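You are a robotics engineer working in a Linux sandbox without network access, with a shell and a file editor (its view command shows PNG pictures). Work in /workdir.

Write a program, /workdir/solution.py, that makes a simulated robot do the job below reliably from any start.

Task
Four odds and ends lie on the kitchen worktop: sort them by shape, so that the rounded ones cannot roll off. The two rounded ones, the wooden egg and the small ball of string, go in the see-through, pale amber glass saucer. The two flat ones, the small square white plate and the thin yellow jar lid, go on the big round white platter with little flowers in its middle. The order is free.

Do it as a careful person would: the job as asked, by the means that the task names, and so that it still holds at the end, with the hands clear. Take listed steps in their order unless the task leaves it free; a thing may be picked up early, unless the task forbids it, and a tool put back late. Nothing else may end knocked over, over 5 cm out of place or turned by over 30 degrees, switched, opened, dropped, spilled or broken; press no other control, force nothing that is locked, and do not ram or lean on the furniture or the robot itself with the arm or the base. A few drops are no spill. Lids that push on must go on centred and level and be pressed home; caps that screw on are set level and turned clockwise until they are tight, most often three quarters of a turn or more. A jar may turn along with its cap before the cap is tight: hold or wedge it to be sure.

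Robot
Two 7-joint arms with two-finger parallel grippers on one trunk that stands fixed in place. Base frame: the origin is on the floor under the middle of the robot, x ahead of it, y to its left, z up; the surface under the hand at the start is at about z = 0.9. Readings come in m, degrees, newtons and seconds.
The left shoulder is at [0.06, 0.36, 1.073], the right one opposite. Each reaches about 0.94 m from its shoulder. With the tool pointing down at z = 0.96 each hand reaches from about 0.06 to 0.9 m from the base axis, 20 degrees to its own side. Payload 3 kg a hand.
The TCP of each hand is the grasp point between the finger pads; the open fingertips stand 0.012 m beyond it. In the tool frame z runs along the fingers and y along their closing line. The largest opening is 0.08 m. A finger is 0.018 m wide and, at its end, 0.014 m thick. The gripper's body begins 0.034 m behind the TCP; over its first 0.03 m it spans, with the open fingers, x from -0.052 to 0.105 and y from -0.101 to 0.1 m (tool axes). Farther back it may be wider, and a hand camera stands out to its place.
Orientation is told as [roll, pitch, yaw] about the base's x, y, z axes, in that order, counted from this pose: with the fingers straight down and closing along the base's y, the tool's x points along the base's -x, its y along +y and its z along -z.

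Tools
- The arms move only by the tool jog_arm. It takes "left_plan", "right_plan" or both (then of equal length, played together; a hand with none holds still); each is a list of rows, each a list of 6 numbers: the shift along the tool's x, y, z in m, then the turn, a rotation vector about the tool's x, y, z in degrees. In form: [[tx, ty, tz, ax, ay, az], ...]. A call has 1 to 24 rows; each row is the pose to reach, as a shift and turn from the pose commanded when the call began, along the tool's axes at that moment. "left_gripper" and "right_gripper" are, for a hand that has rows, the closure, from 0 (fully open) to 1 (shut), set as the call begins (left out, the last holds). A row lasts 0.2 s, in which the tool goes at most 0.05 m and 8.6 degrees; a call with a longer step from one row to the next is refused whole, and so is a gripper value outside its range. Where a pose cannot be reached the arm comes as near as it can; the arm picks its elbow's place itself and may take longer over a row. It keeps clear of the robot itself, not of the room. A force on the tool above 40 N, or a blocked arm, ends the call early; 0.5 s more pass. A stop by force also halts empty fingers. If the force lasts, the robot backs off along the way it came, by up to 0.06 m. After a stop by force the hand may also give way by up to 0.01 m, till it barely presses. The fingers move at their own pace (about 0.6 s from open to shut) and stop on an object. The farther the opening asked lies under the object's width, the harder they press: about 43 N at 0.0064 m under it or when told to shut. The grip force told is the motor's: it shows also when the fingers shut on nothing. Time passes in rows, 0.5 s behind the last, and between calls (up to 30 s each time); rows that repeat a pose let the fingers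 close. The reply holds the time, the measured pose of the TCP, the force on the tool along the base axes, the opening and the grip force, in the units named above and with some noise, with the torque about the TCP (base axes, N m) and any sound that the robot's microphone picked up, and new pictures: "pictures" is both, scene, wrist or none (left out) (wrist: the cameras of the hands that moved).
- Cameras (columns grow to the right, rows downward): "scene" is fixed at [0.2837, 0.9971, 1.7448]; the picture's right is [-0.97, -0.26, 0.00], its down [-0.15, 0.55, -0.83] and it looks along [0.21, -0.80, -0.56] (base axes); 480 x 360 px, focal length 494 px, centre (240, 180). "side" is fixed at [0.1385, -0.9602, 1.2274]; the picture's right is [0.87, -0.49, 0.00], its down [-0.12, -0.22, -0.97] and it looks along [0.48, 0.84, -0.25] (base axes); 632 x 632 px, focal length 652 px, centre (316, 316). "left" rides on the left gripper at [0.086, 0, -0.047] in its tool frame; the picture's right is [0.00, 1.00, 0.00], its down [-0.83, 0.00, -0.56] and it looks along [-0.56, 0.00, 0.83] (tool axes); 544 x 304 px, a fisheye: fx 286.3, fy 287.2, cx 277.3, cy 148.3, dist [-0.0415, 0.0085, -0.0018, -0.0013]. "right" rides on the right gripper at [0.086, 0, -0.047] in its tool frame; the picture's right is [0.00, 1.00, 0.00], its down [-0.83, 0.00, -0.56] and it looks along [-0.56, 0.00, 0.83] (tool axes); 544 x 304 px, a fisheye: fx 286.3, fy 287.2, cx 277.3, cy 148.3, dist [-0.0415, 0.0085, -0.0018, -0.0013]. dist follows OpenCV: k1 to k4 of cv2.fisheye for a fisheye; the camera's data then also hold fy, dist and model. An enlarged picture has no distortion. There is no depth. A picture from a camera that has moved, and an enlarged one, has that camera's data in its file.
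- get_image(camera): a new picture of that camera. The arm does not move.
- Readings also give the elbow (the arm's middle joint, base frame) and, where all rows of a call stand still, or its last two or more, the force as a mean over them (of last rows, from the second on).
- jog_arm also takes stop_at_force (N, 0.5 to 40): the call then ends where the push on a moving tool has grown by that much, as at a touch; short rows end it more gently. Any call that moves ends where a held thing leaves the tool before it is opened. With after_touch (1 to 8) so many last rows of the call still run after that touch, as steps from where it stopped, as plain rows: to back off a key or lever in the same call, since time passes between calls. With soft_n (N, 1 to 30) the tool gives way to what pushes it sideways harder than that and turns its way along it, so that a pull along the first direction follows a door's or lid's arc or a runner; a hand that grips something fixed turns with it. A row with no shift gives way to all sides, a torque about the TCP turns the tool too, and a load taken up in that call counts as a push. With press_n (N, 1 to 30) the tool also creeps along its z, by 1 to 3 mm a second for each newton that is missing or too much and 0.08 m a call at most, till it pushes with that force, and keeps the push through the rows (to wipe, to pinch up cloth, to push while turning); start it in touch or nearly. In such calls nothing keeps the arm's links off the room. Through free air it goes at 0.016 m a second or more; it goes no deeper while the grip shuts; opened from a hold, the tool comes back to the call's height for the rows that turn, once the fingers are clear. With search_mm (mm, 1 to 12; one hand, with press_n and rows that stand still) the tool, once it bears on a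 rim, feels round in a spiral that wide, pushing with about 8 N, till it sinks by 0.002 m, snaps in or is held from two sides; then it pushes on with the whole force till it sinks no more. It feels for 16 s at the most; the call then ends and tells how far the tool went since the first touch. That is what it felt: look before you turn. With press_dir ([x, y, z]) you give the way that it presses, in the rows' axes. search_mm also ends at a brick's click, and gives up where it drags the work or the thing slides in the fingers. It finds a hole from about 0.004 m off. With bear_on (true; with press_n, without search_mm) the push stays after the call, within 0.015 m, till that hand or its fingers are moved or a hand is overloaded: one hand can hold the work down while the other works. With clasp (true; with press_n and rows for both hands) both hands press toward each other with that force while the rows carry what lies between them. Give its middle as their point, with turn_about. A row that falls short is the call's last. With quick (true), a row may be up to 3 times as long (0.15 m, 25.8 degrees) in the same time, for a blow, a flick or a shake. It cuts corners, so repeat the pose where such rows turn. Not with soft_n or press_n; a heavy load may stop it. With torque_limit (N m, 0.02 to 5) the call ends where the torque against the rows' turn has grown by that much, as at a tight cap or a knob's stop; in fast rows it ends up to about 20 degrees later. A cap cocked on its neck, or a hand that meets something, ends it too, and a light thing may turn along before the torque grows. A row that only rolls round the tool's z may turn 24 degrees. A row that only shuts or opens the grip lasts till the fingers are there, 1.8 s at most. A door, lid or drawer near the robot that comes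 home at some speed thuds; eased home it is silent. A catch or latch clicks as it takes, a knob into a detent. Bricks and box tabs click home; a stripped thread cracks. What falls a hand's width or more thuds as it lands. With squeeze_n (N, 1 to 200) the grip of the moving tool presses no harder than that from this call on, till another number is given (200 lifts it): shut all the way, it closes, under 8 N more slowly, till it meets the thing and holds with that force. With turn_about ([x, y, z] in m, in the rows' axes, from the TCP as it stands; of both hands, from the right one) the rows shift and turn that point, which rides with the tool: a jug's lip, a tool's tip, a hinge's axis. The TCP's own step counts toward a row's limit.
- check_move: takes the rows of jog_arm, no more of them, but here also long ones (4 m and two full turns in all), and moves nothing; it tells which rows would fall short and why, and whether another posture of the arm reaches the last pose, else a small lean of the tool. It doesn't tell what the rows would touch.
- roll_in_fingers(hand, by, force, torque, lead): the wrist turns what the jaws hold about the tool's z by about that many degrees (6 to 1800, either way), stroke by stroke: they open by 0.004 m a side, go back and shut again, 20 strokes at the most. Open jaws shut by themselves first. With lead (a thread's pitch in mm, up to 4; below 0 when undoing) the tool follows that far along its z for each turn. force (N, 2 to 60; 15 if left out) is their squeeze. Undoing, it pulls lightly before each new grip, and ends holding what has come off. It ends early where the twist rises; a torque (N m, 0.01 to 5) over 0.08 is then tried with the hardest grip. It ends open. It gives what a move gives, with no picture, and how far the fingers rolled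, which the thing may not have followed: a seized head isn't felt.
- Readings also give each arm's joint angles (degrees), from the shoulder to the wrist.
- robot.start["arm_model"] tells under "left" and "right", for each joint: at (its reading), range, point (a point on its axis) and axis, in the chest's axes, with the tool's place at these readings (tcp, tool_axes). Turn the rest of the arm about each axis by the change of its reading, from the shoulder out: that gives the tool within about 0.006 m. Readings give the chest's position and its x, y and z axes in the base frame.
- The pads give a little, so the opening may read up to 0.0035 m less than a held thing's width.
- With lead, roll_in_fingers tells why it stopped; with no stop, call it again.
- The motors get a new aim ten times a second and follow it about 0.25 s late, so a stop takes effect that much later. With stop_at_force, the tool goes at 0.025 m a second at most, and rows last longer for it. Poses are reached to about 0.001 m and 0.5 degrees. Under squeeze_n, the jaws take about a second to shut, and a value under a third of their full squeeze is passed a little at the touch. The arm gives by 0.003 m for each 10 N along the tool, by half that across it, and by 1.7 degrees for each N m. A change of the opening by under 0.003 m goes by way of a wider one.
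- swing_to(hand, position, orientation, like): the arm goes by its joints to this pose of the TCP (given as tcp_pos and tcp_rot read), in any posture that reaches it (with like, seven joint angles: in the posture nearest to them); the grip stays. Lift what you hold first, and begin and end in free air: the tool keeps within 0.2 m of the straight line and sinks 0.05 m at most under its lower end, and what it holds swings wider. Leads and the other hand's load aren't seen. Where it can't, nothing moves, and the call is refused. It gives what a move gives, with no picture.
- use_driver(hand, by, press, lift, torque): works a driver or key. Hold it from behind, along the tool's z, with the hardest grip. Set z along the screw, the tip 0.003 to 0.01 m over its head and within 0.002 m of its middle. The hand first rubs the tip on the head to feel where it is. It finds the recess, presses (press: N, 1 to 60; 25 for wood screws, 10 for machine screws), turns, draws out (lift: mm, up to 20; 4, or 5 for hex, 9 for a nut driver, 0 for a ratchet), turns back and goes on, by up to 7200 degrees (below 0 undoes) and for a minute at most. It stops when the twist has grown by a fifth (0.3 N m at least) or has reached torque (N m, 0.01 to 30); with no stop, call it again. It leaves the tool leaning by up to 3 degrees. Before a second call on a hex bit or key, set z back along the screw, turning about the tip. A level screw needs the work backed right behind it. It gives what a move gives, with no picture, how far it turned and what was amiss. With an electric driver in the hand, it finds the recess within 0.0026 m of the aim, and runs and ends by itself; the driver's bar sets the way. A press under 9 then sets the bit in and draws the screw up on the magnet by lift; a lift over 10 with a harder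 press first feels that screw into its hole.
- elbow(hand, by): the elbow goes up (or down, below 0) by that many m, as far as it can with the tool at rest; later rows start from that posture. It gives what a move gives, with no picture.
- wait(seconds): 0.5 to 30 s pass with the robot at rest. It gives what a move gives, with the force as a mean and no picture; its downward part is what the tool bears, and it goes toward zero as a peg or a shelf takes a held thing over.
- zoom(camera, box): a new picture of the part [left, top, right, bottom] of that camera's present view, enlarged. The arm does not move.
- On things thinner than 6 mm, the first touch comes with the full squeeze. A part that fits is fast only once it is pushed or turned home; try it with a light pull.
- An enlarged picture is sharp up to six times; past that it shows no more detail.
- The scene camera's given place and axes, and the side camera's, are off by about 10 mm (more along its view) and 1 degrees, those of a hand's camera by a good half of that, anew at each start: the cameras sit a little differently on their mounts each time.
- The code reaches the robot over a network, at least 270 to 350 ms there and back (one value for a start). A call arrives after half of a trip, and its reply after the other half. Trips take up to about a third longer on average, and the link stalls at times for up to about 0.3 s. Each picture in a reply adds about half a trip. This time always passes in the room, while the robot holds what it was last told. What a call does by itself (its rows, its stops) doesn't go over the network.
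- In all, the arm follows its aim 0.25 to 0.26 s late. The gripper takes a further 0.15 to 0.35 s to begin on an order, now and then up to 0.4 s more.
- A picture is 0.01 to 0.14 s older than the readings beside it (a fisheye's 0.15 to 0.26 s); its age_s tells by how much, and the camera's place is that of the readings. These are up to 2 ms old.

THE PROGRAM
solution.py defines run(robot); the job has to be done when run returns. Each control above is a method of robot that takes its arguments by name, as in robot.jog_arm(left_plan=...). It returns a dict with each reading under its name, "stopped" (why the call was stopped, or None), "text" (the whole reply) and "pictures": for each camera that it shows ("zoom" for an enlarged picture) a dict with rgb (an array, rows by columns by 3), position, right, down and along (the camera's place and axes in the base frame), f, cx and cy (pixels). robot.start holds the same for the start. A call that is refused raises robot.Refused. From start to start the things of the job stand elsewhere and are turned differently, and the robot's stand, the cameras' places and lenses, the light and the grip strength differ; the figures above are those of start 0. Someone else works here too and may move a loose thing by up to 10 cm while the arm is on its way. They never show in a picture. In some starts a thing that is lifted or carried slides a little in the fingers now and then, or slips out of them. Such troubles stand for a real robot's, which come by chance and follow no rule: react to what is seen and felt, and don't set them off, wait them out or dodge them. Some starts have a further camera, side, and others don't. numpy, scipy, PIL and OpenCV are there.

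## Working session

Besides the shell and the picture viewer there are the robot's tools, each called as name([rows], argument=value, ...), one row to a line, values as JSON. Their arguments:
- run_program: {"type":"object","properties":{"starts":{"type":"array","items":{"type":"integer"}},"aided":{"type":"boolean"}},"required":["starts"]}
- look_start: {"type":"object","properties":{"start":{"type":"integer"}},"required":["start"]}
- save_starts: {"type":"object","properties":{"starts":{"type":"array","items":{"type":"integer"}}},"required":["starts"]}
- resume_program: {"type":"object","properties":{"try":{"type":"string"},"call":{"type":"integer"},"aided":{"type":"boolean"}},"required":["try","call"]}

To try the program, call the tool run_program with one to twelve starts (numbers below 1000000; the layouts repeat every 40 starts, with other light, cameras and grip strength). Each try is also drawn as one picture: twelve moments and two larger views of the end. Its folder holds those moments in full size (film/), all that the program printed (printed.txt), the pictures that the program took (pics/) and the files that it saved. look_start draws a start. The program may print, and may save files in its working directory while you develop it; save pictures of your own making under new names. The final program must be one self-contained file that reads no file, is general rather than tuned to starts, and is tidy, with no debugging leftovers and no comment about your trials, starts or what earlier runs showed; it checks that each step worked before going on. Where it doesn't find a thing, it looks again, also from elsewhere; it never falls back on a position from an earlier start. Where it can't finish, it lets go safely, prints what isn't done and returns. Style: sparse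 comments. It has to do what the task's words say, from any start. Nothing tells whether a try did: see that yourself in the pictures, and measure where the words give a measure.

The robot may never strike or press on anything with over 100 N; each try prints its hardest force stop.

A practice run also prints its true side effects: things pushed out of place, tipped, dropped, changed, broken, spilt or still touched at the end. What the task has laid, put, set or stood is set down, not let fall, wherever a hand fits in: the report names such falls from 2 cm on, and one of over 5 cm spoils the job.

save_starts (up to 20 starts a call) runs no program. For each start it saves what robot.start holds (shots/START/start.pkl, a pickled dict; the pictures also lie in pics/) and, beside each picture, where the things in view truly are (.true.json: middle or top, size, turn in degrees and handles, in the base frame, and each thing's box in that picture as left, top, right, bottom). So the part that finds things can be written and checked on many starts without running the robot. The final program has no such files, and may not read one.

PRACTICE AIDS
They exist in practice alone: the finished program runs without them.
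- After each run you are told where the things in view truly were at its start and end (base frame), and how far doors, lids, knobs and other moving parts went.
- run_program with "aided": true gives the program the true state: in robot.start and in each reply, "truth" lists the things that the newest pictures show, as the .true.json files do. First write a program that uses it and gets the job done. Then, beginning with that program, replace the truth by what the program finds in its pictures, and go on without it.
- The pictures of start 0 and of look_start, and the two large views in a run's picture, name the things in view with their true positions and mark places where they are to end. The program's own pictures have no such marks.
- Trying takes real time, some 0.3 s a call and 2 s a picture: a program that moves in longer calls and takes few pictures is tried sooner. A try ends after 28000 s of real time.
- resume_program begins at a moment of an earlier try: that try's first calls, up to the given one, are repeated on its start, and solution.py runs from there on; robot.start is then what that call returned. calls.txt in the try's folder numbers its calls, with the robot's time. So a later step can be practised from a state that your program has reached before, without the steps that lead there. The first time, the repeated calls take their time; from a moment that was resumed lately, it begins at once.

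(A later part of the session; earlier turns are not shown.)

```bash
cd /workdir && cat src/a_head.py src/b_see.py
```

```text
"""Sort four things by shape: egg and ball into the saucer, square plate and lid onto the platter.

The hand cameras calibrate themselves, map the worktop by stereo and find the things by their
outlines. Every move is checked against that map, every step against what is seen and felt.

A pose is (x, y, z, yaw, lean about x, lean about y) in metres and degrees, in the base frame.
A spot tells how a thing lies: (x, y, z of its foot, turn in radians, x and y of its upright axis).
A turn of 0 marks what is round from above; at any other, the barrel-shaped ball lies on its side.
"""
import heapq
from collections import Counter
from dataclasses import dataclass
from functools import cached_property
from itertools import islice, product

import cv2
import numpy as np
from scipy import ndimage
from scipy.optimize import least_squares
from scipy.spatial import cKDTree
from scipy.spatial.transform import Rotation

HANDS = ("left", "right")
TOOL_DOWN = np.diag([-1.0, 1.0, -1.0])
UP = np.array([0.0, 0.0, 1.0])
ALL_ROUND = np.radians(np.arange(0, 360, 7.5))
WORKTOP_Z = 0.9
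HEADROOM = 0.45
EASY_SPAN, FULL_SPAN = 0.703, 0.714
FINGERTIP = 0.012
FULL_GAP = 0.08
TOUCH = 3.5
APPROACH = 0.055
CARRY = 0.046
TALL = 0.05
WORKING_ROOM, LOOKING_ROOM = 0.025, 0.07
LIKELY = 0.28
NORMAL_BOX, WIDE_BOX = [66, 140, 488, 156], [0, 0, 544, 304]

# The shut hand in the tool frame, mirrored in y: tip, finger, body, rear block, camera, wrist.
HAND_BOXES = np.array([((-0.0095, 0.0, -0.015), (0.0095, 0.014, FINGERTIP)),
                       ((-0.0095, 0.0, -0.040), (0.0095, 0.026, -0.008)),
                       ((-0.026, -0.101, -0.110), (0.026, 0.101, -0.034)),
                       ((-0.052, -0.101, -0.110), (0.033, 0.101, -0.045)),
                       ((0.020, -0.016, -0.100), (0.103, 0.016, -0.049)),
                       ((-0.080, -0.080, -0.150), (0.050, 0.080, -0.100)),
                       ((-0.050, -0.050, -0.290), (0.050, 0.050, -0.140))])


class Setback(Exception):
    """A step did not work out; the job goes on from a new look."""


@dataclass(frozen=True, eq=False)
class Kind:
    """`sure` is the likeness that settles it, and `relief` the weight of stereo depth in that.

    `tint` bounds how much more yellow and more red it is than its surroundings.
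    """
    name: str
    shape: str
    radius: float
    height: float
    sure: float
    tint: tuple
    relief: float = 0.0
    turns: tuple = (0.0,)
    half_length: float = 0.0
    floor_radius: float = 0.0
    floor_height: float = 0.0
    squeeze: float = 28.0


EGG = Kind("wooden egg", "oval", 0.0205, 0.040, 0.57, ((0.03, 0.35), (-0.01, 0.40)), relief=0.08,
           turns=tuple(np.radians(range(10, 180, 20))), half_length=0.030, squeeze=12.0)
BALL = Kind("ball of string", "barrel", 0.020, 0.042, 0.57, ((0.02, 0.25), (-0.2, 0.2)), relief=0.2,
            turns=tuple(np.radians(range(0, 181, 30))), squeeze=12.0)
LID = Kind("yellow lid", "drum", 0.0385, 0.011, 0.45, ((0.20, 0.90), (-0.15, 0.20)))
PLATE = Kind("square plate", "square", 0.050, 0.010, 0.52, ((-0.15, 0.03), (-0.30, 0.06)),
             turns=tuple(np.radians(range(3, 90, 6))), floor_height=0.0047)
SAUCER = Kind("glass saucer", "dish", 0.078, 0.021, 0.48, ((-0.03, 0.20), (-0.10, 0.15)),
              floor_radius=0.050, floor_height=0.005)
PLATTER = Kind("platter", "dish", 0.148, 0.022, 0.55, ((-0.15, 0.05), (-0.30, 0.02)),
               floor_radius=0.096, floor_height=0.006)
GOALS = {PLATE: PLATTER, LID: PLATTER, EGG: SAUCER, BALL: SAUCER}
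DISHES, FLAT, ROUNDED = (PLATTER, SAUCER), (PLATE, LID), (EGG, BALL)
PARTNERS = {PLATE: LID, LID: PLATE, EGG: BALL, BALL: EGG}


def heading(angle):
    return np.stack([np.cos(angle), np.sin(angle)], -1)


def unit(vectors):
    return vectors / np.linalg.norm(vectors, axis=-1, keepdims=True)


def apart(a, b):
    """Distance over the worktop."""
    return np.linalg.norm(np.asarray(a)[..., :2] - np.asarray(b)[..., :2], axis=-1)


def grid(*axes):
    """All combinations of the values, as one flat array for each axis."""
    return [values.ravel() for values in np.meshgrid(*axes, indexing="ij")]


def disc(centre, radius, step):
    line = np.arange(-int(radius / step), int(radius / step) + 1) * step
    offsets = np.transpose(grid(line, line))
    return centre[:2] + offsets[np.linalg.norm(offsets, axis=1) <= radius]


def thinned(points, cell):
    """Indices of one point for each cube of that size."""
    codes = np.int64(points / cell) @ (1 << 16) ** np.arange(points.shape[1])
    return np.unique(codes, return_index=True)[1]


def rotation(pose):
    lean = Rotation.from_rotvec(pose[..., [4, 5, 3]] * [1, 1, 0], degrees=True)
    yaw = Rotation.from_rotvec(pose[..., 3:4] * UP, degrees=True)
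    return (lean * yaw).as_matrix() @ TOOL_DOWN


def thing_axes(spots):
    """Along, across and up, as rows."""
    up = np.concatenate([spots[..., 4:], np.sqrt(1 - (spots[..., 4:] ** 2).sum(-1))[..., None]], -1)
    across = unit(np.cross(up, np.insert(heading(spots[..., 3]), 2, 0, -1)))
    return np.stack([np.cross(across, up), across, up], -2)


def posed(position, yaw, pitch=0.0, roll=0.0):
    """Pitch leans the fingers ahead along the yaw, roll leans them to its left."""
    lean = (roll - 1j * pitch) * np.exp(1j * np.radians(yaw))
    return np.concatenate([position, np.stack([yaw, lean.real, lean.imag], -1)], -1)


def shifted(pose, shift):
    return pose + np.concatenate([shift, np.zeros_like(shift)], -1)


def backed(pose, distance):
    return shifted(pose, -distance * rotation(pose)[..., 2])


def hand_boxes(gap):
    """Low and high corners of the boxes, with the fingers that far apart."""
    spread = np.outer(np.arange(len(HAND_BOXES)) < 2, (0, 0.5, 0))
    return [HAND_BOXES[:, end] + np.multiply.outer(gap, spread) for end in (0, 1)]


def dish_height(dish, distance):
    """How high a dish's surface is at that distance from its middle; 0 beyond its rim."""
    return np.interp(abs(distance), (dish.floor_radius, dish.radius),
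                     (dish.floor_height, dish.height), right=0)


def extent(kind, angle):
    """How far a thing reaches from its middle, at that angle to its length."""
    along, across = abs(np.cos(angle)), abs(np.sin(angle))
    if kind.shape == "square":
        return kind.radius * (along + across)
    return np.hypot((kind.half_length or kind.radius) * along, kind.radius * across)


def reach(kind, spots, origin):
    """How far a thing at each of the spots reaches from `origin`, in all directions."""
    offsets = (spots[..., :2] - origin[:2]) @ heading(ALL_ROUND).T
    return offsets + extent(kind, ALL_ROUND - spots[..., 3:4])


def gap_between(kind, spots, other, other_spot):
    return (-reach(kind, spots, other_spot) - extent(other, ALL_ROUND - other_spot[3])).max(-1)


def surface(kind, spot):
    """Points on a thing's surface; a dish's flat floor is left out."""
    if kind.shape == "dish":
        radii = np.linspace(kind.floor_radius + 0.004, kind.radius, 7)
        layers = zip(radii / kind.radius, dish_height(kind, radii))
    elif kind.shape == "oval":
        angles = np.linspace(0.2, np.pi - 0.2, 9)
        layers = zip(np.sin(angles), kind.height / 2 * (1 - np.cos(angles)))
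    else:
        layers = [(1, z) for z in np.linspace(0, kind.height, 2 + int(kind.height / 0.01))]
        layers += [(scale, kind.height) for scale in (0.25, 0.5, 0.75)]
    ring = heading(np.linspace(0, 2 * np.pi, 8 * int(kind.radius * 160), endpoint=False))
    if kind.shape == "square":
        ring /= abs(ring).max(1, keepdims=True)
    ring *= (kind.half_length or kind.radius, kind.radius)
    points = np.vstack([np.insert(scale * ring, 2, z, 1) for scale, z in layers])
    return spot[:3] + points @ thing_axes(spot)

# ---------------------------------------------------------------------------------- pictures

def colour(rgb):
    """Log brightness, yellowness and redness."""
    r, g, b = np.moveaxis(np.log(np.float32(rgb) + 10), -1, 0)
    return np.stack([(r + g + b) / 3, g - b - 1.2 * (r - g), r - g], -1)


class View:
    """One undistorted picture of a hand camera; `hidden` holds point sets that block it."""

    def __init__(self, picture, mount, hidden):
        self.rgb = picture["rgb"]
        self.f = picture["f"]
        self.middle = complex(picture["cx"] - 0.5, picture["cy"] - 0.5)
        u, _, v = np.linalg.svd(np.stack([picture[k] for k in ("right", "down", "along")], 1))
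        self.given_axes, self.given_origin = u @ v, np.array(picture["position"])
        self.mount, self.pair = mount, None
        blocked = np.zeros(self.rgb.shape[:2], np.uint8)
        for points in hidden:
            pixels, depth = self.project(points)
            pixels = pixels[depth > 0.01]
            if len(pixels) > 2:
                hull = cv2.convexHull(np.int32(np.stack([pixels.real, pixels.imag], 1)))
                cv2.fillConvexPoly(blocked, hull, 1)
        self.open = cv2.dilate(blocked, np.ones((25, 25), np.uint8)) == 0
        self.open[[0, -1]] = self.open[:, [0, -1]] = False

    @property
    def axes(self):
        return self.given_axes @ self.mount.turn

    @property
    def origin(self):
        return self.given_origin + self.given_axes @ self.mount.shift

    def project(self, points):
        """Pixels as complex numbers (column + i row), and depths."""
        local = np.float32(points - self.origin) @ np.float32(self.axes)
        scale = np.float32(self.f) / np.maximum(local[..., 2], 1e-3)
        return (local[..., 0] + 1j * local[..., 1]) * scale + self.middle, local[..., 2]

    def index(self, pixels):
        rows, columns = self.open.shape
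        return (np.clip(pixels.imag + 0.5, 0, rows - 1).astype(np.int32),
                np.clip(pixels.real + 0.5, 0, columns - 1).astype(np.int32))

    def rays(self, pixels):
        slope = (pixels - self.middle) / self.f
        return np.stack([slope.real, slope.imag, np.ones(slope.shape)], -1)

    @cached_property
    def edges(self):
        """Edge direction (doubled angle, length up to 127), finely and coarsely smoothed."""
        channels = colour(cv2.GaussianBlur(np.float32(self.rgb), (0, 0), 0.7))
        channels *= np.float32([1.0, 0.7, 1.5]) / 32
        x, y = cv2.Scharr(channels, -1, 1, 0), cv2.Scharr(channels, -1, 0, 1)
        xx, yy, xy = (np.einsum("ijk,ijk->ij", *slopes) for slopes in ((x, x), (y, y), (x, y)))
        tensor = np.dstack([xx - yy, 2 * xy, xx + yy + 0.012 ** 2])
        smoothed = (cv2.GaussianBlur(tensor, (0, 0), sigma) for sigma in (0.7, 1.8))
        return [np.uint8(128.5 + 127 * t[..., :2] / t[..., 2:]) for t in smoothed]

    def edges_at(self, pixels, fine):
        """As complex numbers of length up to 1."""
        where = np.complex64(pixels)[..., None].view(np.float32)
        values = cv2.remap(self.edges[0 if fine else 1], where, None, cv2.INTER_LINEAR)
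        return ((np.float32(values) - 128) / 127).view(np.complex64)[..., 0]

    @cached_property
    def features(self):
        grey = cv2.createCLAHE(2.0, (4, 4)).apply(cv2.cvtColor(self.rgb, cv2.COLOR_RGB2GRAY))
        sift = cv2.SIFT_create(1500, contrastThreshold=0.015, enable_precise_upscale=True)
        points, codes = sift.detectAndCompute(grey, np.uint8(self.open))
        rays = self.rays(np.array([complex(*p.pt) for p in points], complex))
        return rays, unit(codes) if points else None


class Mount:
    """How a hand camera really sits, from features that its views share and the level worktop."""
    USUAL_ERROR = np.repeat([0.005, 0.01], 3)

    def __init__(self):
        self.error = np.zeros(6)
        self.shift, self.turn = np.zeros(3), np.eye(3)
        self.views, self.pairs, self.rays = [], np.zeros((0, 2), int), np.zeros((0, 2, 3))
        self.ground, self.seen_in = np.zeros((0, 3)), np.zeros(0, int)

    def stereo(self, views):
        """The depth of two views; the first few pairs also serve to calibrate the camera."""
        if len(self.views) >= 20:
            return Stereo(*views)
        for view in views:
            self.add(view)
        self.solve()
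        pair = Stereo(*views)
        ground = pair.local[abs(pair.points[:, 2] - WORKTOP_Z) < 0.03][::100]
        self.ground = np.r_[self.ground, ground]
        self.seen_in = np.r_[self.seen_in, np.full(len(ground), self.views.index(pair.view))]
        self.solve()
        return pair

    def add(self, view):
        rays, codes = view.features
        for i, other in list(enumerate(self.views))[-8:]:
            moved = np.linalg.norm(other.given_origin - view.given_origin) > 0.02
            if moved and min(len(rays), len(other.features[0])) > 10:
                unlike = 1 - other.features[1] @ codes.T
                nearest, least = unlike.argmin(1), unlike.min(1)
                unlike[np.arange(len(unlike)), nearest] = 2
                good = np.flatnonzero(least < 0.6 * unlike.min(1))
                good = good[::len(good) // 150 + 1]
                matched = np.stack([other.features[0][good], rays[nearest[good]]], 1)
                self.rays = np.r_[self.rays, matched]
                self.pairs = np.r_[self.pairs, np.tile([i, len(self.views)], (len(good), 1))]
        self.views.append(view)

    def misses(self, error):
        """By how many pixels matched rays pass each other, and how high the ground points lie."""
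        given = np.array([view.given_axes for view in self.views])
        axes = given @ Rotation.from_rotvec(error[3:]).as_matrix()
        eyes = np.array([view.given_origin for view in self.views]) + given @ error[:3]
        a, b = unit(np.einsum("npij,npj->pni", axes[self.pairs], self.rays))
        base = eyes[self.pairs[:, 1]] - eyes[self.pairs[:, 0]]
        spread = np.sqrt((np.cross(base, a) ** 2 + np.cross(base, b) ** 2).sum(1))
        heights = (axes[self.seen_in, 2] * self.ground).sum(1) + eyes[self.seen_in, 2]
        return np.r_[self.views[0].f * (np.cross(a, b) * base).sum(1) / spread,
                     (heights - WORKTOP_Z) / 0.007]

    def solve(self):
        """Gauss-Newton steps that trust the far-off misses less and less."""
        for scale in (4.0, 2.0, 1.0, 0.5, 0.3, 0.3):
            misses = self.misses(self.error)
            slopes = [(self.misses(self.error + step) - misses) / 1e-5 for step in 1e-5 * np.eye(6)]
            weights = 1 / (1 + (misses / scale) ** 2)
            system = np.r_[np.transpose(slopes) * weights[:, None], np.diag(1 / self.USUAL_ERROR)]
            wanted = np.r_[misses * weights, self.error / self.USUAL_ERROR]
            self.error = self.error - np.linalg.lstsq(system, wanted, rcond=None)[0]
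        self.shift, self.turn = self.error[:3], Rotation.from_rotvec(self.error[3:]).as_matrix()


class Stereo:
    """Depth from two views that lie side by side; it is kept in the pixels of `view`."""

    def __init__(self, view, other):
        if (other.origin - view.origin) @ view.axes[:, 0] < 0:
            view, other = other, view
        base = other.origin - view.origin
        down = unit(np.cross(view.axes[:, 2], base))
        level = np.stack([unit(base), down, np.cross(unit(base), down)], 1)
        lens = np.array([[view.f, 0, view.middle.real], [0, view.f, view.middle.imag], [0, 0, 1]])
        size = view.open.shape[::-1]
        warps = [lens @ level.T @ v.axes @ np.linalg.inv(lens) for v in (view, other)]
        left, right = (cv2.warpPerspective(self.texture(v), w, size)
                       for v, w in zip((view, other), warps))
        shift = self.match(left, right)
        shift = cv2.warpPerspective(shift, warps[0], size,
                                    flags=cv2.INTER_NEAREST | cv2.WARP_INVERSE_MAP)
        shift = np.where((shift > 12) & view.open, shift, np.nan)[::2, ::2]
        rows, columns = 2 * np.indices(shift.shape)
        rays = view.rays(columns + 1j * rows)
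        self.view, self.base, view.pair = view, np.linalg.norm(base), self
        self.depth = np.float32(view.f * self.base / shift / (rays @ (view.axes.T @ level[:, 2])))
        self.local = np.float32(rays * self.depth[..., None])[np.isfinite(shift)]

    @staticmethod
    def texture(view):
        brightness = colour(cv2.GaussianBlur(np.float32(view.rgb), (0, 0), 0.7))[..., 0]
        detail = brightness - cv2.GaussianBlur(brightness, (0, 0), 4)
        detail /= np.sqrt(cv2.GaussianBlur(detail * detail, (0, 0), 4)) + 0.012
        return detail * view.open

    @staticmethod
    def match(left, right, span=128):
        matcher = cv2.StereoSGBM_create(0, span, 7, P1=400, P2=3200, disp12MaxDiff=1,
                                        preFilterCap=40, uniquenessRatio=12,
                                        mode=cv2.STEREO_SGBM_MODE_HH)
        padded = np.uint8(np.clip(128 + 50 * np.pad([left, right], ((0, 0), (16, 16), (span, 0))),
                                  0, 255))
        raw = np.vstack([matcher.compute(*padded[:, top:top + 160])[16:-16, span:]
                         for top in range(0, len(left), 128)])
        rows, columns = np.indices(raw.shape, np.float32)
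        moved = cv2.remap(right, columns - raw / np.float32(16), rows, cv2.INTER_LINEAR)
        both, first, second = (cv2.blur(i, (9, 9)) for i in (left * moved, left ** 2, moved ** 2))
        raw[both < 0.6 * np.sqrt(abs(first * second) + 1e-6)] = 0
        return cv2.filterSpeckles(raw, 0, 150, 16)[0] / np.float32(16)

    @property
    def points(self):
        return self.local @ self.view.axes.T + self.view.origin

    def beyond(self, points):
        """How far behind the points a surface is seen, in units of the accuracy; NaN if none is."""
        pixels, depth = self.view.project(points)
        accuracy = 0.004 + 0.7 * depth ** 2 / (self.view.f * self.base)
        rows, columns = self.view.index(pixels)
        seen = np.where(depth > 0.05, self.depth[rows // 2, columns // 2], np.nan)
        return (seen - depth) / accuracy

    def votes(self, points):
        """For points on a surface that is seen, against those seen through; more if near."""
        beyond, squares = self.beyond(points), ((points - self.view.origin) ** 2).sum(1)
        return ((abs(beyond) < 1) - 1.0 * (beyond > 1.5)) / squares


# ---------------------------------------------------------------------------- finding things

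def outline(kind, spots, eye, count):
    """The contour that a thing shows to a camera at `eye`, for each of the spots."""
    circle = np.insert(heading(np.linspace(0, 2 * np.pi, count, endpoint=False)), 2, 0, 1)
    axes = thing_axes(spots)
    middle = spots[:, None, :3] + kind.height / 2 * axes[:, 2:]
    if kind.shape == "barrel":
        axes = np.where(spots[:, 3, None, None] == 0, axes, np.roll(axes, -1, 1))
    return middle + contour(kind, circle, (eye - middle) @ axes.transpose(0, 2, 1)) @ axes


def contour(kind, circle, sight):
    """The contour in the thing's own axes and from its middle, where the camera is at `sight`."""
    if kind.shape == "oval":
        sizes = np.array([kind.half_length, kind.radius, kind.height / 2])
        sight = sight / sizes
        near = 1 / (sight ** 2).sum(2, keepdims=True)
        first = unit(np.cross(sight, [0.01, 0.02, 1.0]))
        ring = circle[:, :1] * first + circle[:, 1:2] * unit(np.cross(sight, first))
        return (sight * near + np.sqrt(abs(1 - near)) * ring) * sizes
    if kind.shape == "square":
        circle = np.clip(1.15 * circle / abs(circle).max(1, keepdims=True), -0.98, 0.98)
    if kind.shape in ("square", "dish"):
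        return kind.radius * circle + UP * (kind.height / 2 - 0.0015)
    sight = sight * np.copysign(1, sight[..., 2:])
    facing = np.clip(2.6 * circle @ unit(sight * [1, 1, 0] + 1e-9).transpose(0, 2, 1), -1, 1)
    if kind.shape == "drum":
        return kind.radius * circle - UP * 0.39 * kind.height * facing
    rounding = 0.6 * kind.radius
    core = (kind.radius - rounding) * circle - UP * (kind.height / 2 - rounding) * facing
    return core + rounding * unit(np.cross(np.roll(core, -1, 1) - np.roll(core, 1, 1), sight))


def match(kind, spots, views, fine):
    """How well the outline at each spot follows the edges of the views, from about 0 to 1."""
    total, weight = np.zeros(len(spots)), np.full(len(spots), 0.25)
    up = thing_axes(spots)[:, 2]
    for view in views:
        pixels, depth = view.project(spots[:, :3])
        sight = view.origin - spots[:, :3]
        distance = np.linalg.norm(sight, axis=1)
        face_on = np.clip(3 * (sight * up).sum(1) / distance - 0.5, 0, 1)
        inside = abs(pixels - view.middle) < view.f * (1.3 + kind.radius / distance)
        some = np.flatnonzero(inside & (depth > 0.04) & (distance < 0.85))
        if not len(some):
            continue
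        pixels, _ = view.project(outline(kind, spots[some], view.origin, 96 if fine else 32))
        tangent = (np.roll(pixels, 1, 1) - np.roll(pixels, -1, 1)) ** 2
        seen = view.open[view.index(pixels)]
        nearness = (face_on * np.minimum(0.35 / distance, 1.5) ** 2)[some]
        agreement = -(view.edges_at(pixels, fine) * tangent.conj()).real / (abs(tangent) + 1e-9)
        total[some] += nearness * (seen * agreement).mean(1)
        weight[some] += nearness * np.sqrt(seen.mean(1))
    return total / weight


def tint(kind, spot, views):
    """Colour inside the outline less the colour just outside it."""
    steps, weights = [], []
    for view in views:
        pixels, depth = view.project(outline(kind, spot[None], view.origin, 32)[0])
        middle = pixels.mean()
        inner, outer = (view.index(middle + np.outer(k, pixels - middle).ravel())
                        for k in ((0.3, 0.5, 0.7), 1 + np.array([0.012, 0.02]) / kind.radius))
        if depth.min() > 0.03 and min(view.open[inner].mean(), view.open[outer].mean()) > 0.4:
            inner, outer = (np.median(colour(view.rgb[i][view.open[i]]), 0) for i in (inner, outer))
            steps.append(inner - outer)
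            weights.append(depth.mean() ** -2)
    return np.average(steps, 0, weights) if steps else np.zeros(3)


def refine(kind, spot, views):
    for step in (0.002, 0.0007, 0.00025):
        line = np.arange(-2, 3) * step
        turns = line[::2] / kind.radius * (2 if kind is EGG else 1) if spot[3] else 0
        spots = spot + np.transpose(grid(line, line, 0, turns, 0, 0))
        for _ in range(3):
            scores = match(kind, spots, views, True)
            best = spots[scores.argmax()]
            if np.allclose(best, spot):
                break
            spots, spot = spots + best - spot, best
    return spot, scores.max()


def candidates(kind, spots, views, count):
    """The best few of the spots, refined, each with the score of its outline."""
    batches = np.array_split(spots, len(spots) // 2000 + 1)
    scores = np.hstack([match(kind, batch, views, False) for batch in batches])
    found = []
    while len(found) < count and len(scores) and scores.max() > 0.15:
        spot = spots[scores.argmax()]
        scores[apart(spots, spot) < 0.016] = 0
        found.append(refine(kind, spot, views))
    return found


def relief(kind, spot, views):
    """From 1 where stereo sees just the thing's surface to -1 where it sees something else."""
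    points, total, weight = surface(kind, spot), 0.0, 1e-6
    outward = unit(points - spot[:3] - UP * kind.height / 2)
    for view in views:
        if view.pair:
            facing = points[(outward * unit(view.origin - points)).sum(1) > 0.35]
            miss = abs(view.pair.beyond(facing))
            nearness = np.isfinite(miss).any() / ((spot[:3] - view.origin) ** 2).sum()
            total += nearness * ((miss < 1).sum() - (miss > 1.5).sum()) / max(len(miss), 1)
            weight += nearness
    return total / weight


def likeness(kind, spot, score, views):
    """The outline's score, less a penalty for the wrong colour, and with the evidence of depth."""
    low, high = np.array(kind.tint).T
    steps = tint(kind, spot, views)[1:]
    off_colour = np.maximum(0, np.maximum(low - steps, steps - high)).sum()
    return score - 1.5 * off_colour + kind.relief * relief(kind, spot, views)


def distinct_likeness(kind, spot, score, views):
    """As likeness, but egg and ball must each fit the place better than the other does."""
    value = likeness(kind, spot, score, views)
    if kind in ROUNDED and value > 0.2:
        rival, line = PARTNERS[kind], np.arange(-3, 4) * 0.003
        spots = np.transpose(grid(spot[0] + line, spot[1] + line, spot[2], rival.turns, 0, 0))
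        for fit in candidates(rival, spots, views, 1):
            value -= 2 * max(0.0, likeness(rival, *fit, views) - value)
    return value


def detect(kind, spots, views, count, known):
    """(likeness, spot) pairs, best first; close to a `known` spot a fair outline is enough."""
    fits = candidates(kind, spots, views, count)
    if known is not None:
        fits += candidates(kind, spots[apart(spots, known) < 0.015], views, 1)
    found = []
    for spot, score in sorted(fits, key=lambda fit: -fit[1]):
        if all(apart(spot, other) > kind.radius for _, other in found):
            trust = 0.0 if known is None else np.exp(-(apart(spot, known) / 0.03) ** 2)
            value = (trust * (score + kind.sure - LIKELY)
                     + (1 - trust) * distinct_likeness(kind, spot, score, views))
            found.append((value, spot))
    return sorted(found, key=lambda pair: -pair[0])
```

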